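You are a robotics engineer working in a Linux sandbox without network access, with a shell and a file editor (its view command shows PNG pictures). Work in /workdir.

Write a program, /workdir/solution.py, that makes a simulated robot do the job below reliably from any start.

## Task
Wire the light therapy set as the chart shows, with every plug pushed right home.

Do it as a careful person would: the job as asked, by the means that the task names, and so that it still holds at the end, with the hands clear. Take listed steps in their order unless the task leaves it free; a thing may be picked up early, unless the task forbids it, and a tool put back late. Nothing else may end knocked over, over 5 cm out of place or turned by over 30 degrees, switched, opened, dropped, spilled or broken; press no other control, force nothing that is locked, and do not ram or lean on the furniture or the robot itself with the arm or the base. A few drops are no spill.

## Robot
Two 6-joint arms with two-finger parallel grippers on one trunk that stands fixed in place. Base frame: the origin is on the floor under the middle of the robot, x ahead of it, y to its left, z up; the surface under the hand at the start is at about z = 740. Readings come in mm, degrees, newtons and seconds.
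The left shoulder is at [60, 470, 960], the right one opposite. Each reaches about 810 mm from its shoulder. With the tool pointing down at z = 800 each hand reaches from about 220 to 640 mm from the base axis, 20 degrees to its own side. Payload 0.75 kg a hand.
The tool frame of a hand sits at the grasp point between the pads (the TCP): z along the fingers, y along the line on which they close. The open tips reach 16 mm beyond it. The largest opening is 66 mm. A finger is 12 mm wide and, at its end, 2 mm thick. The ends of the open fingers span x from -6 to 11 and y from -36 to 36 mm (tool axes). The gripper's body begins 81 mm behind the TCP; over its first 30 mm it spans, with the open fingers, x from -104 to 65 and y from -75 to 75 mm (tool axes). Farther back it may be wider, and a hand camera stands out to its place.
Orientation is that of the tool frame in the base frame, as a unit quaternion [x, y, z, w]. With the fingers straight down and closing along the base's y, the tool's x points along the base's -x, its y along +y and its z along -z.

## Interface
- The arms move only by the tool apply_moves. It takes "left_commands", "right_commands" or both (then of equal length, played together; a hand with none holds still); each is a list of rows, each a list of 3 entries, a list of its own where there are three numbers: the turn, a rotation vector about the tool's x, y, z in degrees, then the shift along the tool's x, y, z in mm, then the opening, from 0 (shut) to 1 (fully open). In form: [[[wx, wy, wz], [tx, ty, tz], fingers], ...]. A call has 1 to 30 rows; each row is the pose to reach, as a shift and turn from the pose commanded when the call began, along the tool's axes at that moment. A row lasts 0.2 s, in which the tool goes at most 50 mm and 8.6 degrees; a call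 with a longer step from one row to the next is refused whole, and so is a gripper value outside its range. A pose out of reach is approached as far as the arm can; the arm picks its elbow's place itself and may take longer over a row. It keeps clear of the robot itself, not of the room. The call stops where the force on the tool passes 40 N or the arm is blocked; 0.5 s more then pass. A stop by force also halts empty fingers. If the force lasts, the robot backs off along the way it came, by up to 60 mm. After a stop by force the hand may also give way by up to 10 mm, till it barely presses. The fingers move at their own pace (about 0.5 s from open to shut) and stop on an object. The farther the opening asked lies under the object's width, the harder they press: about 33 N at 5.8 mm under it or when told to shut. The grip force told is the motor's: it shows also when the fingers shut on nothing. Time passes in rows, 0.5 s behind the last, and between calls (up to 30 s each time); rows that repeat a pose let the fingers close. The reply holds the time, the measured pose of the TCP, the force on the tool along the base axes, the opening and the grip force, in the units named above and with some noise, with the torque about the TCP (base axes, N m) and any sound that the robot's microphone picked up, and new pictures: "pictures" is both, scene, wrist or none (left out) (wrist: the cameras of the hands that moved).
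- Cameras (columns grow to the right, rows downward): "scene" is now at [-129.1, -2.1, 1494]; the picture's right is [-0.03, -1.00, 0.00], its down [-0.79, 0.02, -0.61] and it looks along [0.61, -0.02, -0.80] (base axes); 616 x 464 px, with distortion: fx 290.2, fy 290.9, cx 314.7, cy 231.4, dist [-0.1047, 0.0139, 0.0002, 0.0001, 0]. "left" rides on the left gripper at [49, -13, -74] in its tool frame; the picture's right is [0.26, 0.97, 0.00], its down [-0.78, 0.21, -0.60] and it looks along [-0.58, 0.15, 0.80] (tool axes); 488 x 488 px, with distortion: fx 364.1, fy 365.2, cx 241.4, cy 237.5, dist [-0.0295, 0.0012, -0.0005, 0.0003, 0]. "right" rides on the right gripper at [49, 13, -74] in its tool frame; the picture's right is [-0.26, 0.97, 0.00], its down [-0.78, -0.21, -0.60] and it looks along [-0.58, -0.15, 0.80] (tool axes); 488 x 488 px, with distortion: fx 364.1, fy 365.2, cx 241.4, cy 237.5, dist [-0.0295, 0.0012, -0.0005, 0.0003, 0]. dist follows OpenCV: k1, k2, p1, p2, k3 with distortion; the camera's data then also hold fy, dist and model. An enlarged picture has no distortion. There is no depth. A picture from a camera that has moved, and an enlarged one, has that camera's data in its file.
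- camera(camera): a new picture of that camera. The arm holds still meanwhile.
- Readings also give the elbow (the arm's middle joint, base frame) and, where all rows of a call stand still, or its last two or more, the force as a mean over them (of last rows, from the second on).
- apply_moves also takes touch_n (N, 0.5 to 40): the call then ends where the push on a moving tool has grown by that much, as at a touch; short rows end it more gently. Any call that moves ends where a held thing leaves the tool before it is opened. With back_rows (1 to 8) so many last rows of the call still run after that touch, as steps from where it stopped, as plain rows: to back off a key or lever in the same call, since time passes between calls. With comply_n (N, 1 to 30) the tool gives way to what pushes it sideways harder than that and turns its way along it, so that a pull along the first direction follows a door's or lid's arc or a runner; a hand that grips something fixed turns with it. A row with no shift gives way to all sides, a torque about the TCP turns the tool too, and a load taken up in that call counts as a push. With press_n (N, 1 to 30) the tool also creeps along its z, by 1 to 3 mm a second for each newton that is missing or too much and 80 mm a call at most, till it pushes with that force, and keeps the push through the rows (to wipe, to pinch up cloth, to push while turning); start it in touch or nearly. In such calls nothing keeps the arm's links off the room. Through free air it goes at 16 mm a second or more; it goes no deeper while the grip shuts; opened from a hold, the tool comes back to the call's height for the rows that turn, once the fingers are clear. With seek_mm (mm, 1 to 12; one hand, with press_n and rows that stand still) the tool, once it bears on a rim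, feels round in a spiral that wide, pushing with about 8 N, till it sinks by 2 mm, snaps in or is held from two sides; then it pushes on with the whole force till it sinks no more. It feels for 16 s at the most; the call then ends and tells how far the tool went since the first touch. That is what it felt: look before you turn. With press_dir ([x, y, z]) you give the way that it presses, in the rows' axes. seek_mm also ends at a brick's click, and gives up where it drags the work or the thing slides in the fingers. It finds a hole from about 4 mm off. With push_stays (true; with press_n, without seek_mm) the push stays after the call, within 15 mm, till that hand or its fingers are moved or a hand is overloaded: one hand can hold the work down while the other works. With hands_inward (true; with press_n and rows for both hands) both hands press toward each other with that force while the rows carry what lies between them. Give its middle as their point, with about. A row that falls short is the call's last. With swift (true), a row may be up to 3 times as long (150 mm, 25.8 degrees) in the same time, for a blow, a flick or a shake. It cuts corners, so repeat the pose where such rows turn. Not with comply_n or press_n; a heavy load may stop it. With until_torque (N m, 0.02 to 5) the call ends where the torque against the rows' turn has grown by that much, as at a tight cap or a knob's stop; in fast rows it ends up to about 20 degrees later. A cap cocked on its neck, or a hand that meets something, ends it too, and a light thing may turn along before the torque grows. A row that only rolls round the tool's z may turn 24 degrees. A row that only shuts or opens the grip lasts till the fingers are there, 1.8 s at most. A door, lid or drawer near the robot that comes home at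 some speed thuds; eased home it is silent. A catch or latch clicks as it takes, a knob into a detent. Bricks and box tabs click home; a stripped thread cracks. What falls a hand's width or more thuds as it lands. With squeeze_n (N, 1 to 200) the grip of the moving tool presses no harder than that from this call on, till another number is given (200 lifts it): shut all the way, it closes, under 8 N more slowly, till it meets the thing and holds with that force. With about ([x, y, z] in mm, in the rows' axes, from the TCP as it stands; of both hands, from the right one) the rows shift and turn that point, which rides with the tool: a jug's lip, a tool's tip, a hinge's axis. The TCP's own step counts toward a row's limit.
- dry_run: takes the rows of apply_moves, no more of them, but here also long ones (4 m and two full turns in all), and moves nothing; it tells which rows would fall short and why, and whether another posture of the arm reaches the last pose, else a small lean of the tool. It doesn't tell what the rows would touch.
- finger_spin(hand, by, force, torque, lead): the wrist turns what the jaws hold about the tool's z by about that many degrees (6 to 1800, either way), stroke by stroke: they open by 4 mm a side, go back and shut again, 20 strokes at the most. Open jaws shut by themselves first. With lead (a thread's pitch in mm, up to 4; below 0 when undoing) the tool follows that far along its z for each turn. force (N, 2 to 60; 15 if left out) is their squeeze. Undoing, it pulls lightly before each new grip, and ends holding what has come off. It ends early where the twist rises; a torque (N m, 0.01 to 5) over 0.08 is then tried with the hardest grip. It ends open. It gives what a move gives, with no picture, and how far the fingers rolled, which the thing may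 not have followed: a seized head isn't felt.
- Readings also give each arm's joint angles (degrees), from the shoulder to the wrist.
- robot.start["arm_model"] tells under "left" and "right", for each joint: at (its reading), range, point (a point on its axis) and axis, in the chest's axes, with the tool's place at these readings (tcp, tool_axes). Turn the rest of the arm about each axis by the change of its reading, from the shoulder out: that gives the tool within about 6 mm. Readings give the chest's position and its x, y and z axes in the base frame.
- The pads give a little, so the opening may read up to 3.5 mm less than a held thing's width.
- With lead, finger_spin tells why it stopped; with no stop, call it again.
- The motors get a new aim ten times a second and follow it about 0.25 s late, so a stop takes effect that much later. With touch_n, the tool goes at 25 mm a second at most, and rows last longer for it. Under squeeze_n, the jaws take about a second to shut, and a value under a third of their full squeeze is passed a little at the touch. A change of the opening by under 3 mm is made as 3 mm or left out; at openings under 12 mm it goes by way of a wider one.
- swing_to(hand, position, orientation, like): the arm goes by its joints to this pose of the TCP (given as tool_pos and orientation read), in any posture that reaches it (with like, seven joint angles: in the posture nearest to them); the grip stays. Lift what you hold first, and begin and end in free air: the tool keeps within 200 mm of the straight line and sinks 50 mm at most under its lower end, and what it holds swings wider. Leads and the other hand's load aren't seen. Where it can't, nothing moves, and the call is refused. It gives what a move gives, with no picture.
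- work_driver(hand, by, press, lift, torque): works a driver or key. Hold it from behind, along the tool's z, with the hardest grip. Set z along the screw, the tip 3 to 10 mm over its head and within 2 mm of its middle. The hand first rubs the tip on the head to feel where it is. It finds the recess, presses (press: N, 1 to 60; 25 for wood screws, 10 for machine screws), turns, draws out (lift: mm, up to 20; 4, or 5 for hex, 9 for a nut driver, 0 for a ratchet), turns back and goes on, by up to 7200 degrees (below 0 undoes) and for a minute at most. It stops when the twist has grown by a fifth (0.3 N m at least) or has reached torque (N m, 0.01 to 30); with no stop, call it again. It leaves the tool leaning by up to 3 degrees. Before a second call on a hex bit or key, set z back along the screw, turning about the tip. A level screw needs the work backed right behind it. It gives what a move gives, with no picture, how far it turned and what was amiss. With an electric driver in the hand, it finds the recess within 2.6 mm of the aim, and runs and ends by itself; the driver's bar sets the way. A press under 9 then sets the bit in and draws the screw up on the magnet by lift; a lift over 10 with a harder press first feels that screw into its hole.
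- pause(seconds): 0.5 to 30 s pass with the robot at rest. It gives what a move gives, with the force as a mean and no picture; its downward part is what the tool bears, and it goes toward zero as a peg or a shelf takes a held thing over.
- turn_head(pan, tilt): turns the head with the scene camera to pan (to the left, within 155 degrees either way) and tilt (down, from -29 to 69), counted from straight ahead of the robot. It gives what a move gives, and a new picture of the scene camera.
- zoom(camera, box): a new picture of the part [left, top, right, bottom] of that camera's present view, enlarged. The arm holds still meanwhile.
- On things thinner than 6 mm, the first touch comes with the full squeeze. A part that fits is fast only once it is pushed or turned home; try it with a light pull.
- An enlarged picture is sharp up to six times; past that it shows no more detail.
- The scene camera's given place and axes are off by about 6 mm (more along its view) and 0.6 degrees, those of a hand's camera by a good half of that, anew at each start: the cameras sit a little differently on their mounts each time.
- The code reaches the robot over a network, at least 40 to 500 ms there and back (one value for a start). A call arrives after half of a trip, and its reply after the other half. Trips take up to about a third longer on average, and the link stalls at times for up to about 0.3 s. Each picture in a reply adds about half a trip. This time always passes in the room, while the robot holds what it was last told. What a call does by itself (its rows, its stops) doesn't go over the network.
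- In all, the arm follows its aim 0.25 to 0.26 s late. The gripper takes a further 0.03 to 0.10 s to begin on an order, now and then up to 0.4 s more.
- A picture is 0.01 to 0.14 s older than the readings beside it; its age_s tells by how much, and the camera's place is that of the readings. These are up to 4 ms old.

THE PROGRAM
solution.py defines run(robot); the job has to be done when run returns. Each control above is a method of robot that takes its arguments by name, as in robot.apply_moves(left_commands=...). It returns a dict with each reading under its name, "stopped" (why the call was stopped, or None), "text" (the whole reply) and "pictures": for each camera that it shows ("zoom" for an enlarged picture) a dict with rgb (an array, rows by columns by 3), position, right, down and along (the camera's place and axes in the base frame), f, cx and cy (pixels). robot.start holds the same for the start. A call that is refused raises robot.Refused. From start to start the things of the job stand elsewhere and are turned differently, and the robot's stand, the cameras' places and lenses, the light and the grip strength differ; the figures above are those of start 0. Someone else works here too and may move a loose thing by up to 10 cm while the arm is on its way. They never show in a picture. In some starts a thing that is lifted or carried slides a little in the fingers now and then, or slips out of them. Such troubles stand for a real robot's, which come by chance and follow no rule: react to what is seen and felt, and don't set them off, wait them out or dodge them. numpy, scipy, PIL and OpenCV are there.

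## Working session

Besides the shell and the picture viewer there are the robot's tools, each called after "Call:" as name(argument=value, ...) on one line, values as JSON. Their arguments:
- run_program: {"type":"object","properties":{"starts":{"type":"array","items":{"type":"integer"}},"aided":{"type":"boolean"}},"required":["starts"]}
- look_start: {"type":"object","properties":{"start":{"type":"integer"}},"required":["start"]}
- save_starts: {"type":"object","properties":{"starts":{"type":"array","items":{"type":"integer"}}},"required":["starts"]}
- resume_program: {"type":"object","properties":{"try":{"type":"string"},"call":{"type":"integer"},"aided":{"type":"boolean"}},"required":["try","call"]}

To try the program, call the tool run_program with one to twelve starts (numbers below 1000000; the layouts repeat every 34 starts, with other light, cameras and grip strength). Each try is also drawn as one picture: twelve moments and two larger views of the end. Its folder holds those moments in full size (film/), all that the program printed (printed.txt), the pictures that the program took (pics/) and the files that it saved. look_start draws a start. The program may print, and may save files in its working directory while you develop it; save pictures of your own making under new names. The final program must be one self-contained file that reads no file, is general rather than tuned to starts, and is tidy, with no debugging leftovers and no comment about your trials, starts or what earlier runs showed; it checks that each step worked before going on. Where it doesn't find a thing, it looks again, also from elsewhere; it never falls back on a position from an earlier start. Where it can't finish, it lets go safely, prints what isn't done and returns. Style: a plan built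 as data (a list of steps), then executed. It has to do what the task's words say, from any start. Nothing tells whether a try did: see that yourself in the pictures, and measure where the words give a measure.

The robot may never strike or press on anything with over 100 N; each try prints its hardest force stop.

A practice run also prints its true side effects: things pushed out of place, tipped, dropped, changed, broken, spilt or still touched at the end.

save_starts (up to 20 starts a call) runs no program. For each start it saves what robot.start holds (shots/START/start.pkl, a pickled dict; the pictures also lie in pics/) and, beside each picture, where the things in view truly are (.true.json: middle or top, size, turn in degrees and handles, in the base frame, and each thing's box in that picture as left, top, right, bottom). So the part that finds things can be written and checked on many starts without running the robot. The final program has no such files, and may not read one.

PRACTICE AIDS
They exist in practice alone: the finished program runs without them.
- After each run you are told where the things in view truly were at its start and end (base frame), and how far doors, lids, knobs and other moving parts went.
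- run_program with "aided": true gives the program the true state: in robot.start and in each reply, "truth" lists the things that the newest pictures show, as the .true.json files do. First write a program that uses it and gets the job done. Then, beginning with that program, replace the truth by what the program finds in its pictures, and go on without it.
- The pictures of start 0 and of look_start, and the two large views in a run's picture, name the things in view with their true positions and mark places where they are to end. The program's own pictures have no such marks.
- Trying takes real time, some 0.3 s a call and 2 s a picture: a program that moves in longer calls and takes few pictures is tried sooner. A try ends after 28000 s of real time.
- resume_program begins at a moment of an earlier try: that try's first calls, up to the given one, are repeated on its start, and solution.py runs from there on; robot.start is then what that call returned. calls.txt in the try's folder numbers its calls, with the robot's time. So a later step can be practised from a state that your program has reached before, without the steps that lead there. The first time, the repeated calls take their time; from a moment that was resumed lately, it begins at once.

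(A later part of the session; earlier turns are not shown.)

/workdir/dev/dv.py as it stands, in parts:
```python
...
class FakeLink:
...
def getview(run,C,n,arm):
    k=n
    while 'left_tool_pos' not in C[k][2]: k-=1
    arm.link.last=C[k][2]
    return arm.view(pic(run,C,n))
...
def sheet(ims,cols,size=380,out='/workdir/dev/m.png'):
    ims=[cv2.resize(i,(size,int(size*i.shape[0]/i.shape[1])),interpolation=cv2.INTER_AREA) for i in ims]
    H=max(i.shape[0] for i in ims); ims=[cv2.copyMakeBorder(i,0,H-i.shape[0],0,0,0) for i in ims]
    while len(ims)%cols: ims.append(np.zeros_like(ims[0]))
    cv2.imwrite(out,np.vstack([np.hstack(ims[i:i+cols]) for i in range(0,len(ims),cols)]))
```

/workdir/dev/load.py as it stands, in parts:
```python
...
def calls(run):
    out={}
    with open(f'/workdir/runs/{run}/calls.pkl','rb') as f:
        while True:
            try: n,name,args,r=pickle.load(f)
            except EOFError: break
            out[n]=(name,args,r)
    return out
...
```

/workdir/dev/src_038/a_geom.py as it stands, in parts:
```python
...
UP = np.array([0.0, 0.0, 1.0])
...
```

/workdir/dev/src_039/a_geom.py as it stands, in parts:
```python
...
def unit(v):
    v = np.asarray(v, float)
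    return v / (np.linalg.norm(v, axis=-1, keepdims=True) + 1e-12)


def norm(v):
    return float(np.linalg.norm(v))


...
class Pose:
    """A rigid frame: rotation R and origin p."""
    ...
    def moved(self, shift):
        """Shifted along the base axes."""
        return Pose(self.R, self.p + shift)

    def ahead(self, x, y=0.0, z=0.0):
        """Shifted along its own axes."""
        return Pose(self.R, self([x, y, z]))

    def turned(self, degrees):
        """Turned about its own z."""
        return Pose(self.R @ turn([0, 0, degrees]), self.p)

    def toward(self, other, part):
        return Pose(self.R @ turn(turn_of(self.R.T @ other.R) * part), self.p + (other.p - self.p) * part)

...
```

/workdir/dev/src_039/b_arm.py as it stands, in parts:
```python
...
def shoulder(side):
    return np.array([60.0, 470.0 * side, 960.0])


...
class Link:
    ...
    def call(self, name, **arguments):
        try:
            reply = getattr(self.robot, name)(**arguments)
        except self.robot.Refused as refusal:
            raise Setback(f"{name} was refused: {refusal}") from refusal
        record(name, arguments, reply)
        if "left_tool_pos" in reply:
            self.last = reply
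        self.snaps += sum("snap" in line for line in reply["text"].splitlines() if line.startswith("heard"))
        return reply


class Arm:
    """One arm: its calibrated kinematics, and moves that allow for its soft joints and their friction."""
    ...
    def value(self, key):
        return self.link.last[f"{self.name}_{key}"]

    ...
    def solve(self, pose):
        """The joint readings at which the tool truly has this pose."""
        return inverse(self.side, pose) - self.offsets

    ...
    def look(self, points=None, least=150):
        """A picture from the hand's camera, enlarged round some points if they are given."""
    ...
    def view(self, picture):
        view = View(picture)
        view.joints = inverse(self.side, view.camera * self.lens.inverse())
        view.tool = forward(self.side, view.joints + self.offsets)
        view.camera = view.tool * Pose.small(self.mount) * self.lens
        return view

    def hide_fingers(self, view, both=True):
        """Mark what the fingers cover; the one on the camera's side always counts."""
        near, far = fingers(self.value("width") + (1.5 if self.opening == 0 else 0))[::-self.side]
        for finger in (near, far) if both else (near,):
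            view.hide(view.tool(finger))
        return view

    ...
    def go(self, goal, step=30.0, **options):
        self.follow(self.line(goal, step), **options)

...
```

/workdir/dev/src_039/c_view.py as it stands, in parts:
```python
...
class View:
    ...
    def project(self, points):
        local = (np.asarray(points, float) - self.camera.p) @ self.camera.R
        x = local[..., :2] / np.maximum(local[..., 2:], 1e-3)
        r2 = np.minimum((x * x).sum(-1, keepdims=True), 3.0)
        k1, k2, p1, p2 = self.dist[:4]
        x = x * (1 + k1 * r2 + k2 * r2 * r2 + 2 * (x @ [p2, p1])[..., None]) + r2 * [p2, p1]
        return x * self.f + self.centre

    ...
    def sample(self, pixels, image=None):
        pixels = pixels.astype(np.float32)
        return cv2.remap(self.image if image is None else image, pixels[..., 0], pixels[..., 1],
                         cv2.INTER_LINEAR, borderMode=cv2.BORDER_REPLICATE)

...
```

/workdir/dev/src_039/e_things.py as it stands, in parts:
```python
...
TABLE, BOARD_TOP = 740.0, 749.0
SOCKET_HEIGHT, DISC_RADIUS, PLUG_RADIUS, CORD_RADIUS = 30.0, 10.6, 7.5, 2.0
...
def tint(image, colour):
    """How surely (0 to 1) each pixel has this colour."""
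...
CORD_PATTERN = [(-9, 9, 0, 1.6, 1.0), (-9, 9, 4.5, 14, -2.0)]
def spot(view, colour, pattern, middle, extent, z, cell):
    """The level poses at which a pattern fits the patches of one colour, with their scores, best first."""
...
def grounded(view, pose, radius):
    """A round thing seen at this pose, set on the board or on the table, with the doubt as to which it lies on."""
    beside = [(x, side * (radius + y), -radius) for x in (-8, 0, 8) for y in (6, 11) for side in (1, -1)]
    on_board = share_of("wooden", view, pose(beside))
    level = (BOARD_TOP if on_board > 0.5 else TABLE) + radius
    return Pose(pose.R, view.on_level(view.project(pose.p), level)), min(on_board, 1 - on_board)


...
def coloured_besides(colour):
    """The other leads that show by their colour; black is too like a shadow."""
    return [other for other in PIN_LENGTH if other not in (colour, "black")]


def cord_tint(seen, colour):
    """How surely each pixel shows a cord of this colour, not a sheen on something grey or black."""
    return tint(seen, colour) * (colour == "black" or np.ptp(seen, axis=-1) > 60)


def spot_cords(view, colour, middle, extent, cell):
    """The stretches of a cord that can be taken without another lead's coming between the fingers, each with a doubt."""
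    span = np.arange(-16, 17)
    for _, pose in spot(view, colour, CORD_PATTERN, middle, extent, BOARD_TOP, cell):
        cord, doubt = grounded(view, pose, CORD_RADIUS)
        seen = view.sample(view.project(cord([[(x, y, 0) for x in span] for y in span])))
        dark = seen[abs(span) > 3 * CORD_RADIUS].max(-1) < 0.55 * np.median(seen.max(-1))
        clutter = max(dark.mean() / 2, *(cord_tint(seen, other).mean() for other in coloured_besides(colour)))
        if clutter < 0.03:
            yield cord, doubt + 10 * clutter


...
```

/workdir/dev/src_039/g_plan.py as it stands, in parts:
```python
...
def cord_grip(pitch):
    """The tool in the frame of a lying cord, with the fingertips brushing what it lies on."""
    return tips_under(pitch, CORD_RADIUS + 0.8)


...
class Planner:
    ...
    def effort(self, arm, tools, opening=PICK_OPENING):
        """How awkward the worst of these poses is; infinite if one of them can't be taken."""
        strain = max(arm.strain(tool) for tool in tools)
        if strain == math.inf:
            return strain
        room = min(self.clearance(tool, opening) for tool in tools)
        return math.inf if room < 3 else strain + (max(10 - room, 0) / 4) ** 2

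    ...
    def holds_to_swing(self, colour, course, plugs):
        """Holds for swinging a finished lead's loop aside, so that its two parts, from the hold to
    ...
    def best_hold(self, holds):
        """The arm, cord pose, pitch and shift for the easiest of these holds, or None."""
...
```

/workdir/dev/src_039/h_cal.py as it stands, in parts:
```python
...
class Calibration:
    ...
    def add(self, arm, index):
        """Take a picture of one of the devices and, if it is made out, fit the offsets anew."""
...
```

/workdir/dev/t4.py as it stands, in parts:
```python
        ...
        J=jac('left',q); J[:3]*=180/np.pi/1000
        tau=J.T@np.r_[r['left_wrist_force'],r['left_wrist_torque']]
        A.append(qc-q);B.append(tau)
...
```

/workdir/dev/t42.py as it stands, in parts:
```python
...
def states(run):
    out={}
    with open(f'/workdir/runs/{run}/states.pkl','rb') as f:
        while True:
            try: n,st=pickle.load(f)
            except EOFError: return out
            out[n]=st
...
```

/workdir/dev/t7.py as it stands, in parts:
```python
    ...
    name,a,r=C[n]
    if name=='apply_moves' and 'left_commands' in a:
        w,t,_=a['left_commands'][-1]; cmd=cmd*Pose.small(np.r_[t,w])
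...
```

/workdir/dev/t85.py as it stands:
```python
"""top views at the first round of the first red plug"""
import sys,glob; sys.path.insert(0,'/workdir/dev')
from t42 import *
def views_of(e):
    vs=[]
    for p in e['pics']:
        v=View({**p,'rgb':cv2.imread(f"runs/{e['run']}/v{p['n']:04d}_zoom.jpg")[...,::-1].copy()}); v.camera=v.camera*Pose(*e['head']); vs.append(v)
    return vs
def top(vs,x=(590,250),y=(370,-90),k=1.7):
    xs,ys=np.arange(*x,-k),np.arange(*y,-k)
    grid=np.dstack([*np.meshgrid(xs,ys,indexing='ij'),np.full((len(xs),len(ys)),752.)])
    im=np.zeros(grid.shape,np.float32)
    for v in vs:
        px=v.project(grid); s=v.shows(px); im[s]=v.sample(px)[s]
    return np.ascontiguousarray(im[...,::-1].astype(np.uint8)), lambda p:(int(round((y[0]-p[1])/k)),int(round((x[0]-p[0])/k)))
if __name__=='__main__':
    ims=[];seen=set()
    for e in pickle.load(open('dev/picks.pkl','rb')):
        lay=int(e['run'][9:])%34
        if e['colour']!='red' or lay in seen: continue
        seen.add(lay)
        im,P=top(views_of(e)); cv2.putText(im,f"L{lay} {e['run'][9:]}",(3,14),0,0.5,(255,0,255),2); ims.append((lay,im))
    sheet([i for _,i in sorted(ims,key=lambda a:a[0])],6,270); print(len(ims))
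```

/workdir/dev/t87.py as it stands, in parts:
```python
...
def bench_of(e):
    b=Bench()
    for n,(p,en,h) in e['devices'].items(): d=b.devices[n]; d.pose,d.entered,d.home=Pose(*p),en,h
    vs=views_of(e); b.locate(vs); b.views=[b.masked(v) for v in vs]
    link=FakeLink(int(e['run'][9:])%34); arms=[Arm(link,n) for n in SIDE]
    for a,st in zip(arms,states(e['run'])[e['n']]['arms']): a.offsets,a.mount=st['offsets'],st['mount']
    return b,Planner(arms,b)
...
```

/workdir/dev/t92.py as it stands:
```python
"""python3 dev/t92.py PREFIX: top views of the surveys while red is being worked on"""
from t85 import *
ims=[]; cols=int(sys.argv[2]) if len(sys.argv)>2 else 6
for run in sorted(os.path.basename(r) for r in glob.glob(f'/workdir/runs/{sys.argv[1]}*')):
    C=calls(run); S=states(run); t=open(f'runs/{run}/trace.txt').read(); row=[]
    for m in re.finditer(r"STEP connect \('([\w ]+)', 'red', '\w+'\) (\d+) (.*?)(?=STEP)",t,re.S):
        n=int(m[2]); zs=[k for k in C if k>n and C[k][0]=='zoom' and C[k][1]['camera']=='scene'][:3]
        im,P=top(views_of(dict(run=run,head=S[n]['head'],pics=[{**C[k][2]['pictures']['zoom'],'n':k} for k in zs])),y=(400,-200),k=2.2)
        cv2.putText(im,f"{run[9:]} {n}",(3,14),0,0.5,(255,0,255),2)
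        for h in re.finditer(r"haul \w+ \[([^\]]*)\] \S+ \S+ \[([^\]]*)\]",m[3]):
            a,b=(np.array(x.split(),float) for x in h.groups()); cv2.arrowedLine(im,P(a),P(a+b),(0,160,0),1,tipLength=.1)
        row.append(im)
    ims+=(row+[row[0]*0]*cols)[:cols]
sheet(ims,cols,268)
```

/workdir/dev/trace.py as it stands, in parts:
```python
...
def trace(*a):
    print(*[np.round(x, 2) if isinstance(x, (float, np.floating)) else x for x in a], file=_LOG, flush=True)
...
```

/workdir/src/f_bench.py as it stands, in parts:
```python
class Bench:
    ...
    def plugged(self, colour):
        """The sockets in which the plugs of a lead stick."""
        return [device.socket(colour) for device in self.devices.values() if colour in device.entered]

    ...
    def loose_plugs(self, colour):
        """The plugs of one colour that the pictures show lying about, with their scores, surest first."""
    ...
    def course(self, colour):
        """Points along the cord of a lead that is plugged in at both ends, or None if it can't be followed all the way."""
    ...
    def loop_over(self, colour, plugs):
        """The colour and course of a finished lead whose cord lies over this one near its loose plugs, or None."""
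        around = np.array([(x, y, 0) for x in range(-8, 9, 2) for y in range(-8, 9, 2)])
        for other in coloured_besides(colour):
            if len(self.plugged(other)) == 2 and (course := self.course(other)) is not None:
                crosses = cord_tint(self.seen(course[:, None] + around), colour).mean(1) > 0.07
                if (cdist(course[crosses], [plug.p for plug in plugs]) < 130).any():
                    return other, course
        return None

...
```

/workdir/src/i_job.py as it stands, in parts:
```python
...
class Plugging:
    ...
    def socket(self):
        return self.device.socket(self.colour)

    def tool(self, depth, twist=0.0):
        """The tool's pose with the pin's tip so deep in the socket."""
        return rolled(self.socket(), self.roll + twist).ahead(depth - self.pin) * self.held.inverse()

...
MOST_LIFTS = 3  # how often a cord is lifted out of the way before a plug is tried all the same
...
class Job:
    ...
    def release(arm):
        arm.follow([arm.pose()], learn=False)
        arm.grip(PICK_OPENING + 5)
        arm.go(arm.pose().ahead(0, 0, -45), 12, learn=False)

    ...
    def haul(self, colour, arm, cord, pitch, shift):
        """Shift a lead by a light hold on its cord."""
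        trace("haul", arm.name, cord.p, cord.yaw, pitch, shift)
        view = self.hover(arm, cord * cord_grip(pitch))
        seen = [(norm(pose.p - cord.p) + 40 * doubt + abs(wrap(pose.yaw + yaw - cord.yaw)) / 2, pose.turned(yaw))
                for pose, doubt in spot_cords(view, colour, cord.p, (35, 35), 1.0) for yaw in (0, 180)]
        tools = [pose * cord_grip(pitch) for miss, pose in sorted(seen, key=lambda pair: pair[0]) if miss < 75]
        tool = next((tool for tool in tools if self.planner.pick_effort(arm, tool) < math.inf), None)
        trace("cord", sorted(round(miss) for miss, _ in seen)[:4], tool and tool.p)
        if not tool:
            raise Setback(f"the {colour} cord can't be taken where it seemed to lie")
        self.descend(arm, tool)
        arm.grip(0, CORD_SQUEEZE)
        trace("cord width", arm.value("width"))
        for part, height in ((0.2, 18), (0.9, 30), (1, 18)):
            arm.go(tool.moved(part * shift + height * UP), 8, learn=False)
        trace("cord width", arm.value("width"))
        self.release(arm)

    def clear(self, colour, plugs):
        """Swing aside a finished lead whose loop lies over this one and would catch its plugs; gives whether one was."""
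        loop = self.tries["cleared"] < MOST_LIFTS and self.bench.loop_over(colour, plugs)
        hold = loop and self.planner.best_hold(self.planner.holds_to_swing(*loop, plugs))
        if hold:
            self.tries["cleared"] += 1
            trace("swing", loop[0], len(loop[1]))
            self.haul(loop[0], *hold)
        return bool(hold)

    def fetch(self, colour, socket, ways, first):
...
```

View /workdir/dev/m.png

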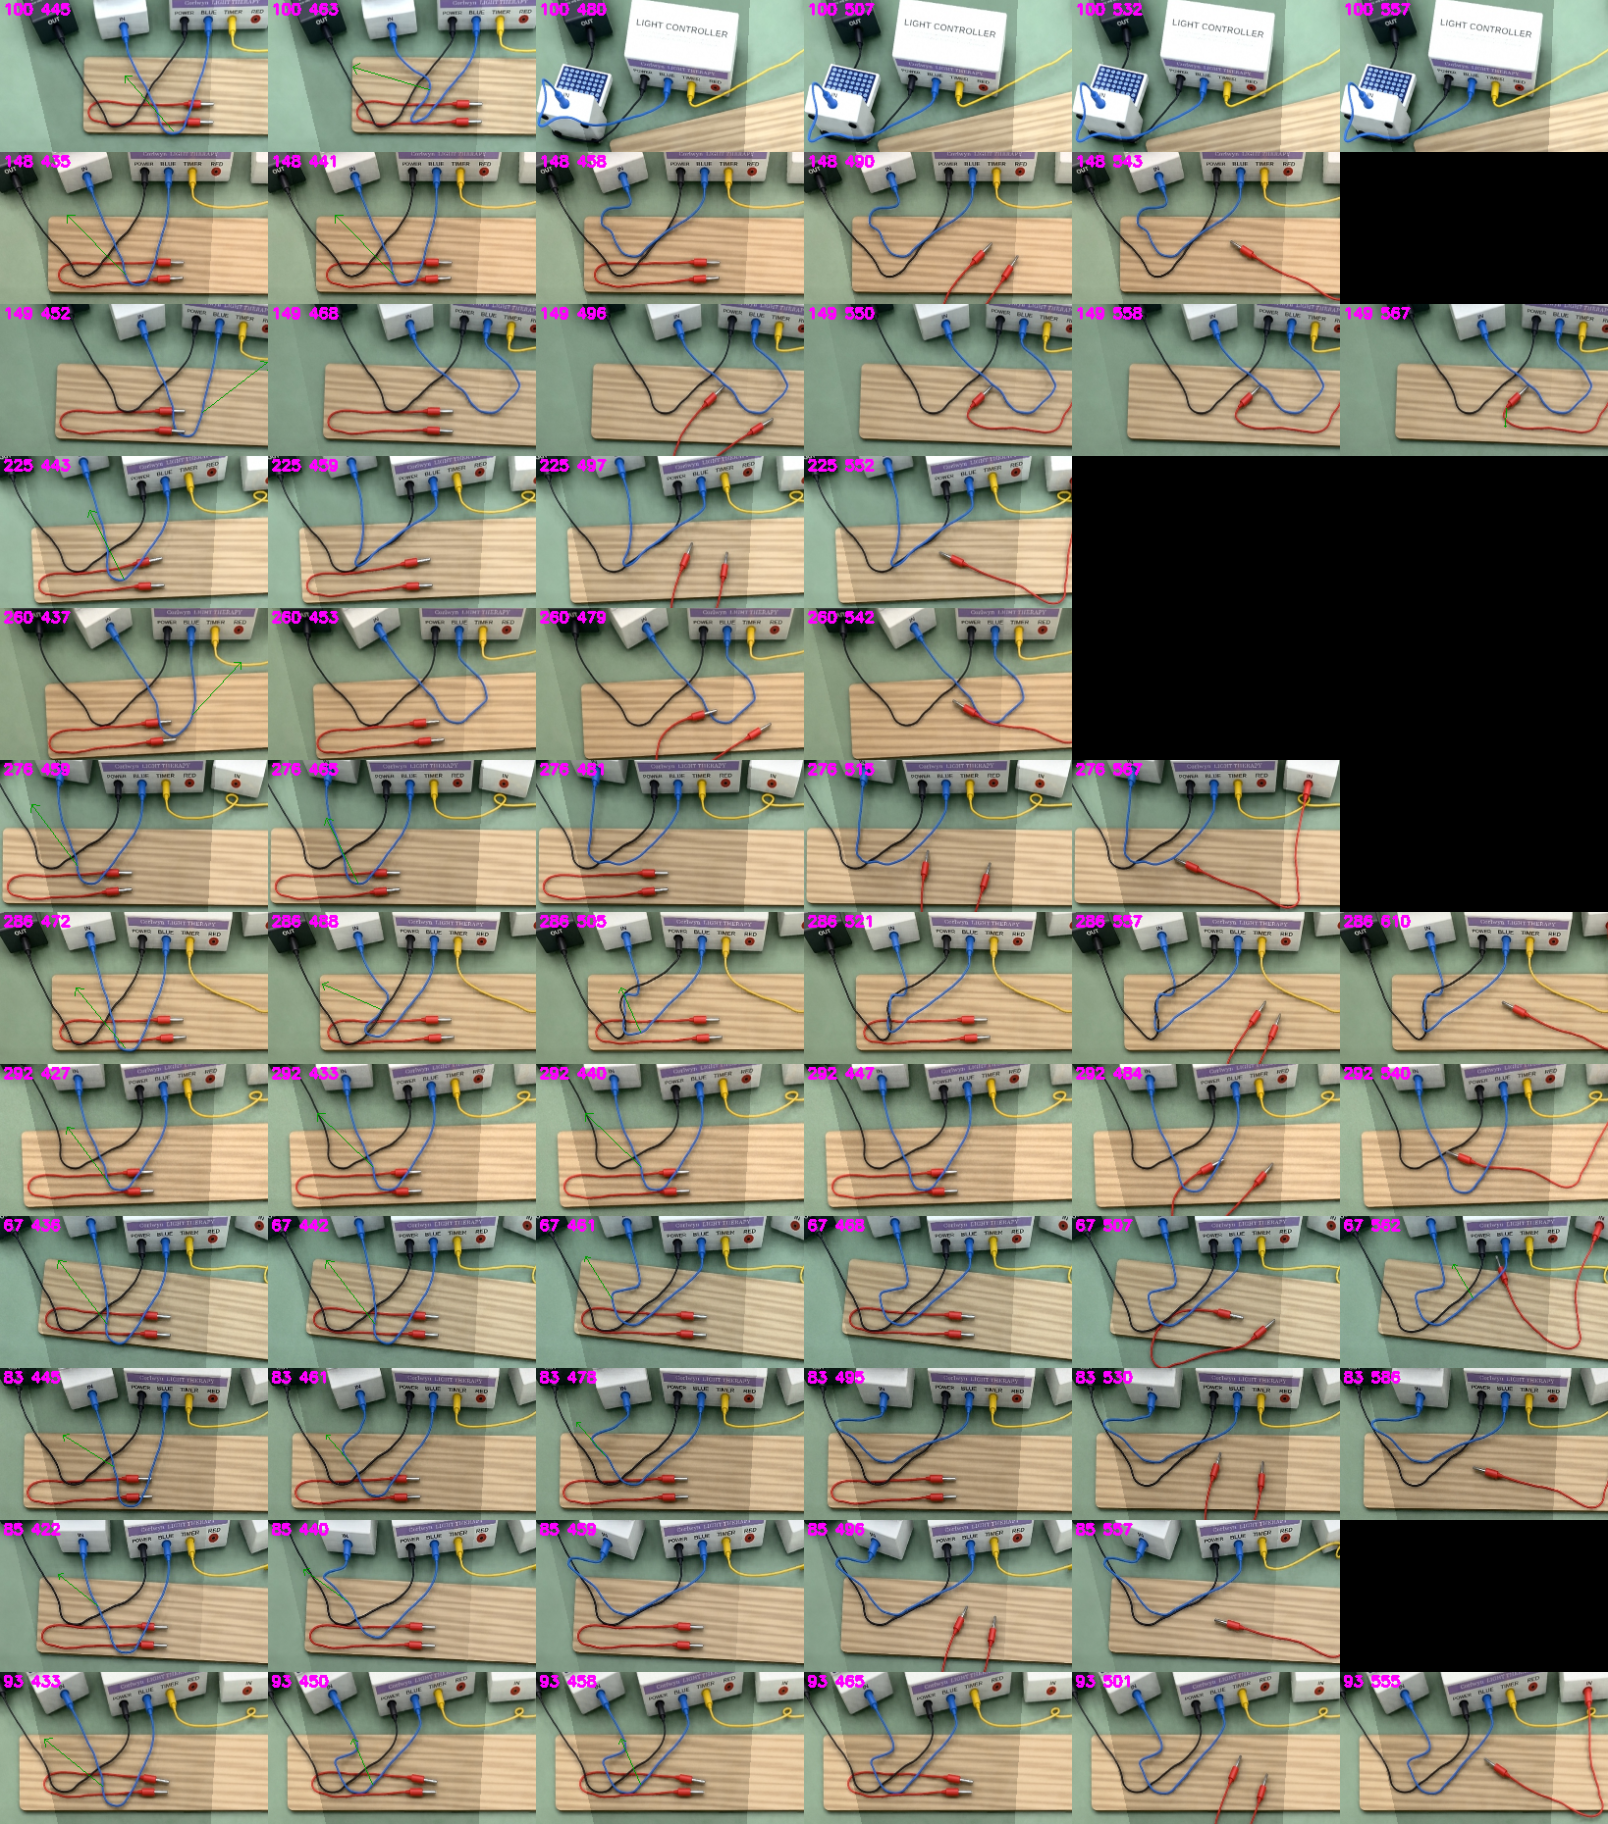

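```bash
cd /workdir && awk '/^swing/{c++} c>=2{print; if(/SETBACK/)exit}' runs/039_start100/trace.txt | grep -v leads | cut -c1-200 | head -30; for s in 83 85; do echo; awk '/^swing/{c++} c==2{print; if(/STEP/)exit}' runs/039_start$s/trace.txt | grep -v leads | cut -c1-160; done; grep -h -A1 "^haul" runs/039_*/trace.txt | head -0; grep -h -B1 "can't be taken" runs/039_*/trace.txt | grep ^cord
```

```text
swing blue 93
haul left [389.12  39.49 751.  ] -20.0 0 [ 50.88 170.51  -0.  ]
cord [10, 18, 88, 100] [379.59  40.5  764.2 ]
down -8.77 [1.15 0.47 1.18] [-1.2, 2.3, 4.7]
cord width 8.7
cord width 3.7
STEP connect ('red panel', 'red', 'near') 480 755.2
survey controller 2 (array([392.75,  76.41, 740.  ]), -8.1, np.float64(0.83))
survey blue panel 2 (array([296.49, 108.8 , 740.  ]), -8.1, np.float64(0.25))
survey red panel 1 (array([ 555.38, -287.22,  740.  ]), -4.4, np.float64(0.76))
survey timer 2 (array([ 566.84, -372.71,  740.  ]), -54.1, np.float64(0.75))
survey power pack 1 (array([508.91, 272.21, 740.  ]), 17.3, np.float64(0.63))
survey controller 1 (array([392.75,  76.41, 740.  ]), -8.1, np.float64(0.83))
survey blue panel 2 (array([296.49, 108.8 , 740.  ]), -8.1, np.float64(0.25))
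survey red panel 1 (array([ 555.38, -287.22,  740.  ]), -4.4, np.float64(0.76))
survey timer 1 (array([ 566.85, -372.71,  740.  ]), -54.1, np.float64(0.75))
survey power pack 1 (array([508.9 , 272.25, 740.  ]), 17.3, np.float64(0.63))
SETBACK the blue panel can't be found

swing blue 94
haul left [377.15 215.15 751.  ] 40.0 0 [62.85 54.85 -0.  ]
cord [10, 22, 48, 62] [370.85 222.52 764.2 ]
down -9.15 [-0.16 -0.49  0.8 ] [-0.2, 1.2, 4.8]
cord width 8.7
cord width 0.0
STEP connect ('red panel', 'red', 'near') 478 965.8

swing blue 99
haul left [407.07 222.12 751.  ] 40.0 0 [72.93 97.88 -0.  ]
cord [20, 20, 30, 32] [400.8  235.39 764.2 ]
down -8.62 [-0.6   0.76  1.43] [-1.0, 0.9, 5.5]
down -1.43 [-0.32  0.62  1.49] [-5.6, 2.5, 7.8]
down -1.49 [0.16 0.49 1.26] [1.5, 0.1, 6.7]
cord width 13.0
cord width 0.0
STEP connect ('red panel', 'red', 'near') 459 840.2
cord [] None
cord [] None
cord [] None
cord [] None
cord [] None
cord [] None
cord [54, 94] None
cord [] None
cord [] None
```

```bash
cd /workdir && cat > dev/t93.py <<'EOF'
from t85 import *
ims=[]
for run,a,b in (('039_start100',468,484),('039_start83',466,480),('039_start85',445,461)):
    C=calls(run); print(run)
    for n in range(a,b):
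        name,args,r=C[n]
        if name=='camera': im=cv2.imread(f'runs/{run}/v{n:04d}_left.jpg')[::-1,::-1].copy(); cv2.putText(im,f"{run[9:]} {n}",(3,24),0,0.9,(255,0,255),2); ims.append(im)
        if 'left_commands' in args: print(' ',n,len(args['left_commands']),np.round(r['left_tool_pos']),r['left_wrist_force'],r['left_width'],r['left_finger_force'],[l for l in r['text'].split('\n') if 'heard' in l])
for run in sorted(os.path.basename(r) for r in glob.glob('runs/039*')):
    t=open(f'runs/{run}/trace.txt').read(); C=None
    for m in re.finditer(r"STEP connect \('([\w ]+)', 'red', '\w+'\) (\d+) (.*?)(?=STEP)",t,re.S):
        if "can't be taken" in m[3]:
            C=C or calls(run); n=next(k for k in C if k>int(m[2]) and C[k][0]=='camera')
            im=cv2.imread(f'runs/{run}/v{n:04d}_left.jpg')[::-1,::-1].copy(); cv2.putText(im,f"{run[9:]} {n} none",(3,24),0,0.9,(255,0,255),2); ims.append(im)
sheet(ims,6,268)
EOF
python3 dev/t93.py
```

```text
039_start100
  469 14 [387.  23. 826.] [-6.3, 10.2, 1.3] 49.7 0.2 []
  471 8 [379.  25. 773.] [1.8, -0.6, 2.3] 20.7 0.1 []
  472 2 [379.  24. 770.] [-7.3, 10.0, 2.3] 20.7 0.1 []
  473 4 [379.  24. 762.] [-1.2, 2.3, 4.7] 20.7 0.0 []
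  474 10 [381.  26. 762.] [1.6, 0.9, 7.1] 8.7 1.6 []
  475 6 [388.  56. 777.] [6.3, -9.0, -4.5] 3.7 3.6 []
  476 17 [430. 178. 790.] [6.6, -7.1, -4.3] 3.7 3.9 []
  477 4 [435. 194. 779.] [0.5, -0.8, 2.6] 3.7 4.4 []
  478 2 [434. 193. 779.] [-4.2, 2.2, -0.2] 3.7 3.9 []
  479 3 [434. 193. 779.] [-1.0, -0.2, -1.2] 25.8 0.5 []
  480 5 [435. 192. 823.] [-0.2, -1.5, -4.9] 25.8 0.1 []
  481 3 [436. 190. 872.] [1.7, -2.3, -6.7] 26.0 0.4 []
  482 9 [ 264.  376. 1050.] [4.2, -3.6, 2.3] 66.0 0.1 []
039_start83
  467 10 [382. 214. 829.] [-6.1, 5.1, 2.6] 49.9 0.0 []
  469 8 [375. 222. 780.] [1.3, -1.3, 2.4] 20.8 0.1 []
  470 2 [375. 222. 774.] [-1.8, 0.8, 2.8] 20.8 0.1 []
  471 4 [375. 222. 766.] [-0.2, 1.2, 4.8] 20.5 0.0 []
  472 10 [375. 222. 766.] [1.7, -1.6, 8.3] 8.7 1.6 []
  473 5 [388. 233. 783.] [0.4, -0.3, -4.5] 0.0 29.5 []
  474 9 [429. 264. 794.] [-6.3, 0.0, -0.1] 0.0 29.9 []
  475 4 [435. 270. 784.] [-5.8, -0.7, 1.8] 0.0 29.8 []
  476 2 [435. 268. 784.] [2.3, -1.1, -0.7] 0.0 29.9 []
  477 3 [435. 268. 784.] [1.2, -0.4, -0.5] 26.0 0.0 []
  478 5 [434. 265. 826.] [-0.6, -0.7, -5.1] 26.0 0.2 []
  479 3 [432. 262. 873.] [-0.7, -0.8, -6.1] 26.0 0.9 []
039_start85
  446 10 [407. 226. 826.] [-6.3, 5.2, 1.8] 50.0 0.0 []
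  448 8 [400. 238. 777.] [0.3, -1.7, 2.9] 20.9 0.0 []
  449 2 [400. 238. 771.] [0.7, -1.7, 2.5] 20.9 0.0 []
  450 4 [399. 239. 764.] [-1.0, 0.9, 5.5] 20.9 0.1 []
  451 2 [399. 239. 764.] [-5.6, 2.5, 7.8] 20.9 0.0 []
  452 2 [400. 238. 764.] [1.5, 0.1, 6.7] 20.9 0.0 []
  453 10 [400. 238. 764.] [2.5, -2.3, 8.2] 13.0 1.4 []
  454 5 [414. 257. 780.] [-1.7, 0.8, -5.1] 0.0 3.9 []
  455 12 [460. 316. 791.] [-8.7, -0.9, -0.8] 0.0 3.8 []
  456 5 [467. 323. 779.] [-9.4, -2.0, 1.9] 0.0 4.4 []
  457 2 [467. 321. 779.] [-0.3, -1.6, -1.6] 0.0 4.0 []
  458 3 [467. 321. 779.] [-2.4, -0.6, -1.6] 25.9 0.0 []
  459 5 [464. 318. 821.] [-1.3, -2.3, -6.4] 25.9 0.6 []
  460 3 [463. 317. 870.] [0.1, 0.1, -4.2] 25.9 0.0 []
```

View /workdir/dev/m.png

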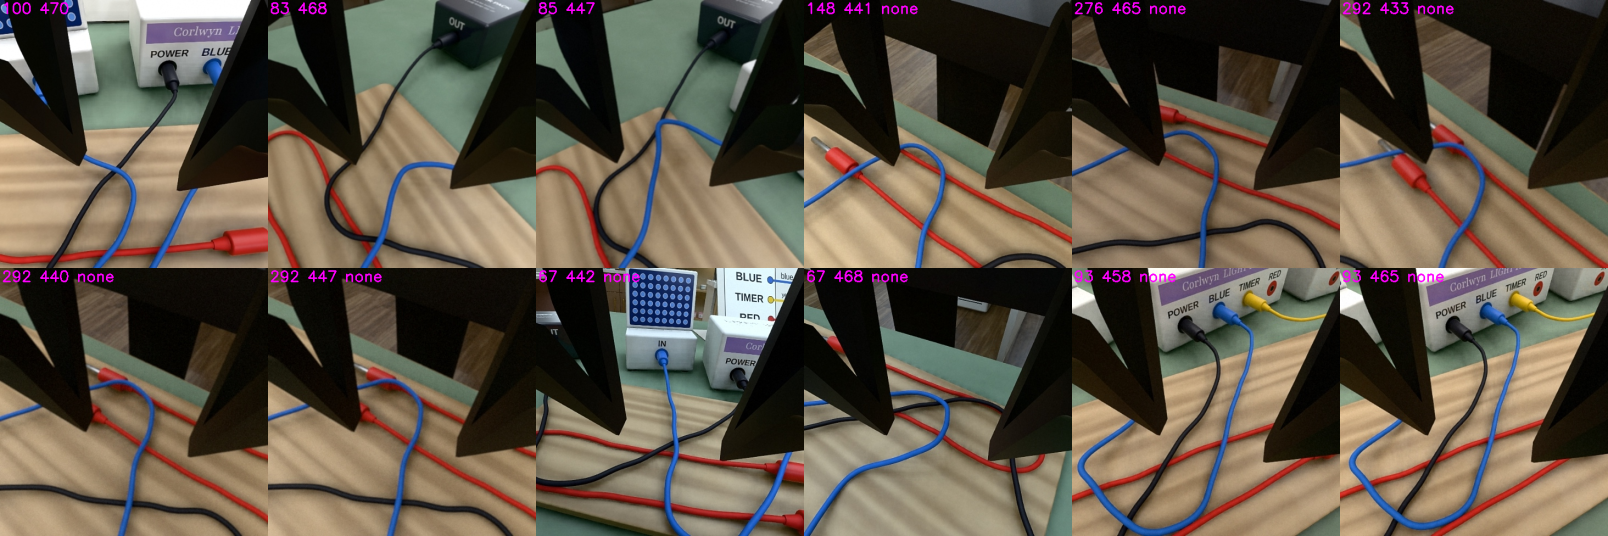

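```bash
cd /workdir
cat > dev/t94.py <<'EOF'
from t87 import *
def shares(view,colour,mid,al,ac):
    for _, pose in spot(view, colour, CORD_PATTERN, mid, (35,35), BOARD_TOP, 1.0):
        cord, doubt = grounded(view, pose, CORD_RADIUS); span=np.arange(-ac,ac+1)
        seen = view.sample(view.project(cord([[(x, y, 0) for x in range(-al,al+1)] for y in span])))
        dark = seen[abs(span) > 3 * CORD_RADIUS].max(-1) < 0.55 * np.median(seen.max(-1))
        wide=tint(view.sample(view.project(cord([[(x,y,0) for x in range(-6,7)] for y in np.arange(-8,8,.25)]))),colour).mean()*16
        yield round(norm(cord.p-mid)),round(100*dark.mean()),round(100*max(cord_tint(seen, other).mean() for other in coloured_besides(colour))),round(float(wide),1)
for run in sorted(os.path.basename(r) for r in glob.glob('runs/039*')):
    t=open(f'runs/{run}/trace.txt').read(); C=calls(run); S=states(run)
    for m in re.finditer(r"STEP connect \('([\w ]+)', 'red', '\w+'\) (\d+) (.*?)(?=STEP)",t,re.S):
        if 'swing' in m[3]:
            h=re.search(r"haul (\w+) \[([^\]]*)\]",m[3]); n=next(k for k in C if k>int(m[2]) and C[k][0]=='camera')
            arm=Arm(FakeLink(int(run[9:])%34),h[1]); st=S[int(m[2])]['arms'][h[1]=='right']; arm.offsets,arm.mount=st['offsets'],st['mount']
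            v=arm.hide_fingers(getview(run,C,n,arm)); mid=np.array(h[2].split(),float)
            print(run[9:],n,re.findall(r'cord width (\S+)',m[3]),sorted(shares(v,'blue',mid,16,16))[:3],'|',sorted(shares(v,'blue',mid,9,15))[:3])
EOF
python3 dev/t94.py
cat > dev/t95.py <<'EOF'
from t87 import *
seen=set(); out=[]
around = np.array([(x, y, 0) for x in range(-8, 9, 2) for y in range(-8, 9, 2)])
for e in pickle.load(open('dev/picks.pkl','rb')):
    if e['colour']!='red' or e['run'] in seen: continue
    seen.add(e['run']); b,pl=bench_of(e); c=b.course('blue')
    if c is None: continue
    cr=cord_tint(b.seen(c[:,None]+around),'red').mean(1)>.07; P=[p for _,p in b.loose_plugs('red')]
    t=open(f"runs/{e['run']}/trace.txt").read()
    out.append((round(cdist(c[cr],[p.p for p in P]).min()) if cr.any() else 999,round(cdist(c,[p.p for p in P]).min()),int(e['run'][9:])%34,t.count('lifted off the red'),t.count('holds the red'),t.count('\nshed')))
print(*sorted(out))
EOF
python3 dev/t95.py
```

```text
100 451 ['3.7', '3.7'] [(10, 4, 0, 5.3), (11, 0, 0, 5.8), (22, 3, 0, 5.4)] | [(10, 0, 0, 5.3), (11, 0, 0, 5.8), (22, 0, 0, 5.4)]
100 470 ['8.7', '3.7'] [(8, 0, 0, 4.2), (10, 0, 0, 4.2), (22, 14, 0, 4.5)] | [(8, 0, 0, 4.2), (10, 0, 0, 4.2), (22, 9, 0, 4.5)]
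148 441 [] [(4, 0, 4, 4.1), (10, 0, 11, 4.1), (18, 0, 14, 4.1)] | [(4, 0, 0, 4.1), (10, 0, 1, 4.1), (18, 0, 17, 4.1)]
148 448 ['2.9', '2.9'] [(5, 0, 2, 4.1), (17, 0, 14, 4.1), (28, 0, 12, 4.1)] | [(5, 0, 0, 4.1), (17, 0, 15, 4.1), (28, 0, 19, 4.1)]
149 458 ['3.8', '3.8'] [(1, 0, 0, 4.2), (15, 0, 0, 4.0), (16, 0, 0, 4.2)] | [(1, 0, 0, 4.2), (15, 0, 0, 4.0), (16, 0, 0, 4.2)]
225 449 ['3.1', '3.1'] [(4, 0, 5, 4.1), (16, 0, 0, 4.0), (16, 0, 1, 4.1)] | [(4, 0, 2, 4.1), (16, 0, 0, 4.0), (16, 0, 0, 4.1)]
260 443 ['3.5', '3.5'] [(10, 0, 0, 4.1), (10, 0, 0, 4.1), (25, 0, 0, 4.0)] | [(10, 0, 0, 4.1), (10, 0, 0, 4.1), (25, 0, 0, 4.0)]
276 465 [] [(8, 0, 10, 4.2), (16, 13, 0, 4.6), (26, 0, 14, 4.0)] | [(8, 0, 0, 4.2), (16, 15, 0, 4.6), (26, 0, 22, 4.0)]
276 471 ['3.8', '3.2'] [(9, 0, 0, 4.3), (10, 0, 0, 4.3), (23, 0, 6, 4.3)] | [(9, 0, 0, 4.3), (10, 0, 0, 4.3), (23, 0, 1, 4.3)]
286 478 ['3.6', '3.6'] [(9, 1, 1, 5.4), (10, 0, 0, 5.7), (26, 10, 6, 4.4)] | [(9, 0, 0, 5.4), (10, 0, 0, 5.7), (26, 9, 3, 4.4)]
286 495 ['3.8', '4.6'] [(7, 1, 0, 4.2), (8, 0, 5, 4.3), (22, 10, 9, 4.6)] | [(7, 0, 0, 4.2), (8, 0, 0, 4.3), (22, 10, 12, 4.6)]
286 511 ['2.5', '2.5'] [(9, 0, 14, 4.1), (14, 0, 6, 4.2), (19, 3, 14, 4.2)] | [(9, 0, 15, 4.1), (14, 0, 3, 4.2), (19, 0, 15, 4.2)]
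292 433 [] [(5, 0, 8, 4.0), (9, 0, 7, 4.0), (20, 0, 12, 4.1)] | [(5, 0, 2, 4.0), (9, 0, 1, 4.0), (20, 0, 20, 4.1)]
292 440 [] [(6, 0, 6, 4.0), (9, 12, 0, 4.1), (24, 12, 0, 4.8)] | [(6, 0, 0, 4.0), (9, 0, 0, 4.1), (24, 21, 0, 4.8)]
292 447 [] [(6, 0, 7, 4.1), (8, 10, 0, 4.0), (20, 0, 13, 4.0)] | [(6, 0, 1, 4.1), (8, 0, 0, 4.0), (20, 0, 22, 4.0)]
67 442 [] [(5, 5, 0, 4.6), (12, 3, 12, 4.5), (19, 17, 12, 4.6)] | [(5, 0, 0, 4.6), (12, 0, 13, 4.5), (19, 14, 22, 4.6)]
67 449 ['3.6', '3.6'] [(5, 5, 0, 4.6), (12, 4, 12, 4.5), (19, 18, 13, 4.7)] | [(5, 0, 0, 4.6), (12, 0, 14, 4.5), (19, 15, 22, 4.7)]
67 468 [] [(25, 0, 12, 5.4), (26, 0, 1, 5.2), (37, 0, 12, 4.8)] | [(25, 0, 11, 5.4), (26, 0, 0, 5.2), (37, 0, 19, 4.8)]
83 451 ['3.4', '3.4'] [(2, 7, 0, 4.3), (13, 0, 0, 4.2), (28, 0, 16, 4.4)] | [(2, 1, 0, 4.3), (13, 0, 0, 4.2), (28, 0, 16, 4.4)]
83 468 ['8.7', '0.0'] [(10, 0, 0, 4.5), (18, 0, 0, 4.7), (22, 13, 2, 4.6)] | [(10, 0, 0, 4.5), (18, 0, 0, 4.7), (22, 3, 0, 4.6)]
83 485 ['0.0', '0.0'] [(15, 0, 0, 4.8), (16, 1, 0, 4.8), (25, 9, 0, 5.0)] | [(15, 0, 0, 4.8), (16, 0, 0, 4.8), (25, 4, 0, 5.0)]
85 428 ['2.9', '3.2'] [(3, 7, 0, 4.3), (13, 0, 0, 4.3), (27, 0, 0, 4.3)] | [(3, 0, 0, 4.3), (13, 0, 0, 4.3), (27, 0, 0, 4.3)]
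85 447 ['13.0', '0.0'] [(14, 0, 0, 4.6), (18, 0, 0, 4.4), (22, 0, 0, 4.6)] | [(14, 0, 0, 4.6), (18, 0, 0, 4.4), (22, 0, 0, 4.6)]
93 439 ['3.7', '3.5'] [(7, 0, 0, 4.1), (9, 0, 13, 4.1), (21, 7, 11, 4.1)] | [(7, 0, 0, 4.1), (9, 0, 9, 4.1), (21, 0, 17, 4.1)]
93 458 [] [(7, 0, 4, 4.2), (7, 0, 6, 4.1), (21, 0, 14, 4.2)] | [(7, 0, 0, 4.2), (7, 0, 3, 4.1), (21, 0, 16, 4.2)]
93 465 [] [(6, 0, 6, 4.1), (13, 0, 7, 4.1), (20, 0, 14, 4.2)] | [(6, 0, 2, 4.1), (13, 0, 3, 4.1), (20, 0, 16, 4.2)]
(8, 8, 4, 0, 0, 0) (8, 8, 4, 6, 1, 0) (8, 8, 7, 0, 1, 0) (8, 8, 13, 0, 0, 0) (8, 8, 14, 0, 0, 0) (8, 8, 15, 0, 0, 0) (8, 8, 20, 0, 2, 0) (8, 8, 20, 1, 1, 0) (8, 8, 20, 10, 4, 0) (8, 8, 21, 0, 0, 0) (8, 8, 21, 0, 0, 0) (8, 8, 25, 0, 0, 0) (9, 9, 12, 0, 1, 0) (9, 9, 14, 0, 0, 0) (9, 9, 15, 0, 0, 0) (9, 9, 22, 0, 0, 0) (9, 9, 22, 0, 0, 0) (9, 9, 22, 0, 0, 0) (14, 14, 32, 1, 0, 0) (18, 18, 17, 1, 1, 0) (18, 18, 32, 0, 0, 0) (19, 19, 17, 0, 0, 0) (20, 20, 32, 0, 0, 0) (21, 21, 32, 0, 0, 0) (23, 18, 22, 6, 1, 0) (23, 23, 32, 0, 0, 0) (29, 29, 19, 0, 0, 0) (29, 29, 33, 0, 0, 0) (30, 30, 33, 0, 0, 0) (30, 30, 33, 0, 0, 0) (31, 31, 24, 0, 0, 0) (31, 31, 33, 2, 0, 0) (32, 31, 24, 0, 0, 0) (34, 34, 20, 0, 0, 0) (37, 37, 10, 0, 0, 0) (38, 37, 24, 0, 0, 0) (39, 39, 25, 0, 0, 0) (40, 39, 30, 0, 0, 0) (43, 41, 28, 0, 0, 0) (43, 43, 25, 0, 0, 0) (44, 44, 12, 0, 0, 0) (45, 40, 30, 0, 0, 0) (45, 45, 25, 0, 0, 0) (46, 46, 6, 0, 0, 2) (46, 46, 12, 0, 0, 0) (47, 47, 29, 0, 0, 0) (48, 48, 29, 0, 0, 0) (49, 48, 16, 0, 0, 0) (50, 49, 0, 0, 0, 0) (50, 49, 14, 0, 0, 0) (51, 48, 2, 0, 0, 0) (51, 51, 6, 0, 0, 0) (53, 51, 21, 0, 0, 0) (73, 64, 24, 0, 0, 0) (73, 70, 31, 0, 0, 0) (74, 68, 11, 0, 0, 0) (75, 73, 31, 0, 0, 0) (89, 77, 18, 0, 0, 0)
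```

```bash
cd /workdir && python3 - <<'EOF'
def sub(path,a,b):
    s=open(path).read(); assert s.count(a)==1,(path,a,s.count(a)); open(path,'w').write(s.replace(a,b))
sub('src/e_things.py','''def spot_cords(view, colour, middle, extent, cell):
    """The stretches of a cord that can be taken without another lead's coming between the fingers, each with a doubt."""
    span = np.arange(-16, 17)''','''def spot_cords(view, colour, middle, extent, cell, berth=16):
    """The places at which a cord can be taken, with no other lead beside it for so far either way, each with a doubt."""
    span = np.arange(-15, 16)''')
sub('src/e_things.py','[[(x, y, 0) for x in span] for y in span]','[[(x, y, 0) for x in range(-berth, berth + 1)] for y in span]')
sub('src/i_job.py','spot_cords(view, colour, cord.p, (35, 35), 1.0)','spot_cords(view, colour, cord.p, (35, 35), 1.0, 9)')
sub('src/f_bench.py','< 130).any()','< 50).any()')
sub('src/i_job.py','''            arm.go(tool.moved(part * shift + height * UP), 8, learn=False)
        trace("cord width", arm.value("width"))
        self.release(arm)
''','''            if arm.value("width") > CORD_RADIUS / 2:
                arm.go(tool.moved(part * shift + height * UP), 8, learn=False)
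        trace("cord width", arm.value("width"))
        self.release(arm)
        if len(self.bench.plugged(colour)) == 2:
            self.slip_out(arm, self.bench.plugged(colour))

    @staticmethod
    def slip_out(arm, sockets):
        """Leave a loop with the fingers pointing between its two sockets, so that it slides off if it hangs on one."""
        middle = np.mean([socket([-38, 0, 0]) for socket in sockets], axis=0)
        z = 0.6 * unit((middle - shoulder(arm.side)) * [1, 1, 0]) - 0.8 * UP
        x = unit(np.cross(arm.pose().R[:, 1], z))
        for back in (150, 270):
            arm.look()  # dev
            arm.go(Pose(np.c_[x, np.cross(z, x), z], middle - back * z), 15, learn=False)
        arm.look()  # dev
''')
sub('src/i_job.py','''        """Swing aside a finished lead whose loop lies over this one and would catch its plugs; gives whether one was."""
''','''        """Swing aside a finished lead whose loop lies over this one and would catch its plugs; gives whether
        one was. A loop that has been swung may stand off the table, so it isn't taken a second time."""
''')
sub('src/i_job.py','''            self.haul(loop[0], *hold)
''','''            self.haul(loop[0], *hold)
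            self.tries["cleared"] = MOST_LIFTS
''')
EOF
grep -h "cord width" runs/0[23]*/trace.txt | awk '{printf "%s%s",$3,(NR%2?">":"  ")}'; echo
cat > dev/t96.py <<'EOF'
from t87 import *
seen=set(); out=[]
for e in pickle.load(open('dev/picks.pkl','rb')):
    if e['colour']!='red' or e['run'] in seen: continue
    seen.add(e['run']); b,pl=bench_of(e); P=[p for _,p in b.loose_plugs('red')]; loop=b.loop_over('red',P)
    if not loop: continue
    arm,cord,pitch,shift=pl.best_hold(pl.holds_to_swing(*loop,P)); tool=(cord*cord_grip(pitch)).moved(shift+18*UP).ahead(0,0,-45)
    middle = np.mean([s([-38, 0, 0]) for s in b.plugged('blue')], axis=0)
    z = 0.6 * unit((middle - shoulder(arm.side)) * [1, 1, 0]) - 0.8 * UP; x = unit(np.cross(tool.R[:, 1], z))
    G=[Pose(np.c_[x, np.cross(z, x), z], middle - back * z) for back in (150,270)]
    out.append((int(e['run'][9:])%34,arm.name[0],round(pl.effort(arm,G+[tool.toward(G[0],.5)],26),1),round(arm.solve(G[1])[5])))
print(*out)
EOF
python3 dev/t96.py
```

```text
3.0>3.0  3.5>3.5  7.4>7.0  3.1>3.1  3.0>3.0  3.2>3.2  2.8>2.8  2.4>2.4  2.3>2.3  3.7>3.7  2.3>2.7  18.0>2.5  3.5>3.5  3.6>3.6  3.1>3.1  3.6>3.6  1.7>1.7  1.4>1.4  7.7>0.0  5.8>3.8  6.3>3.5  2.9>2.9  2.4>2.4  0.0>0.0  0.0>0.0  3.1>3.1  3.5>3.5  3.3>3.5  3.7>3.7  3.1>3.1  12.5>3.3  3.6>3.6  2.3>2.3  3.2>3.4  1.9>1.9  3.6>3.6  0.0>0.0  3.8>3.8  0.7>0.7  0.7>0.7  0.0>0.0  0.7>0.0  0.0>9.5  3.4>1.1  1.1>0.2  0.2>2.5  2.5>2.3  8.1>3.7  3.7>8.7  3.7>2.9  2.9>3.8  3.8>6.7  6.7>3.1  3.1>3.5  3.5>3.8  3.2>3.1  3.1>3.6  3.6>3.8  4.6>2.5  2.5>3.8  3.8>2.5  2.5>0.0  0.0>3.6  3.6>3.8  3.8>3.4  3.4>8.7  0.0>0.0  0.0>2.9  3.2>13.0  0.0>3.7  3.5>
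(32, 'l', 2.6, -130) (25, 'l', 3.7, -137) (10, 'l', 3.3, -38) (19, 'l', 1.5, -124) (4, 'l', inf, 103) (7, 'l', 3.0, -138) (15, 'l', 5.4, -164) (17, 'l', 5.9, -168) (20, 'l', 2.6, -128) (15, 'l', 5.5, -164) (32, 'l', 2.7, 121) (14, 'l', 3.3, 127) (16, 'l', inf, -109) (21, 'l', 2.4, -11) (28, 'l', 2.2, -123) (33, 'l', 1.8, 20) (0, 'l', 2.0, 43) (12, 'l', 2.9, -113) (24, 'l', 2.4, 22) (12, 'l', 2.9, -15) (13, 'r', 1.5, -120) (14, 'l', 3.3, -135) (20, 'l', 2.6, -127) (22, 'r', 0.3, -105) (24, 'l', 2.4, 22) (25, 'l', 3.6, -137) (29, 'l', 2.7, -135) (30, 'l', 2.4, 141) (32, 'l', 2.6, 132) (33, 'l', 1.8, 120) (12, 'l', 2.9, -124) (14, 'l', 3.3, -135) (20, 'l', 2.5, -127) (21, 'l', 2.4, -11) (22, 'r', 0.3, -116) (24, 'l', 2.4, 22) (25, 'l', 3.6, -137) (29, 'l', 2.7, -32) (30, 'l', 2.5, 49) (32, 'l', 2.5, -130) (33, 'l', 1.8, 20) (4, 'l', inf, -34) (6, 'l', 2.6, 68) (17, 'l', 2.9, 70) (20, 'l', 2.6, -127) (22, 'r', 0.3, -80) (25, 'l', 3.7, -137) (32, 'l', 2.6, -107) (33, 'l', 1.8, 20) (22, 'r', 0.3, -104)
```

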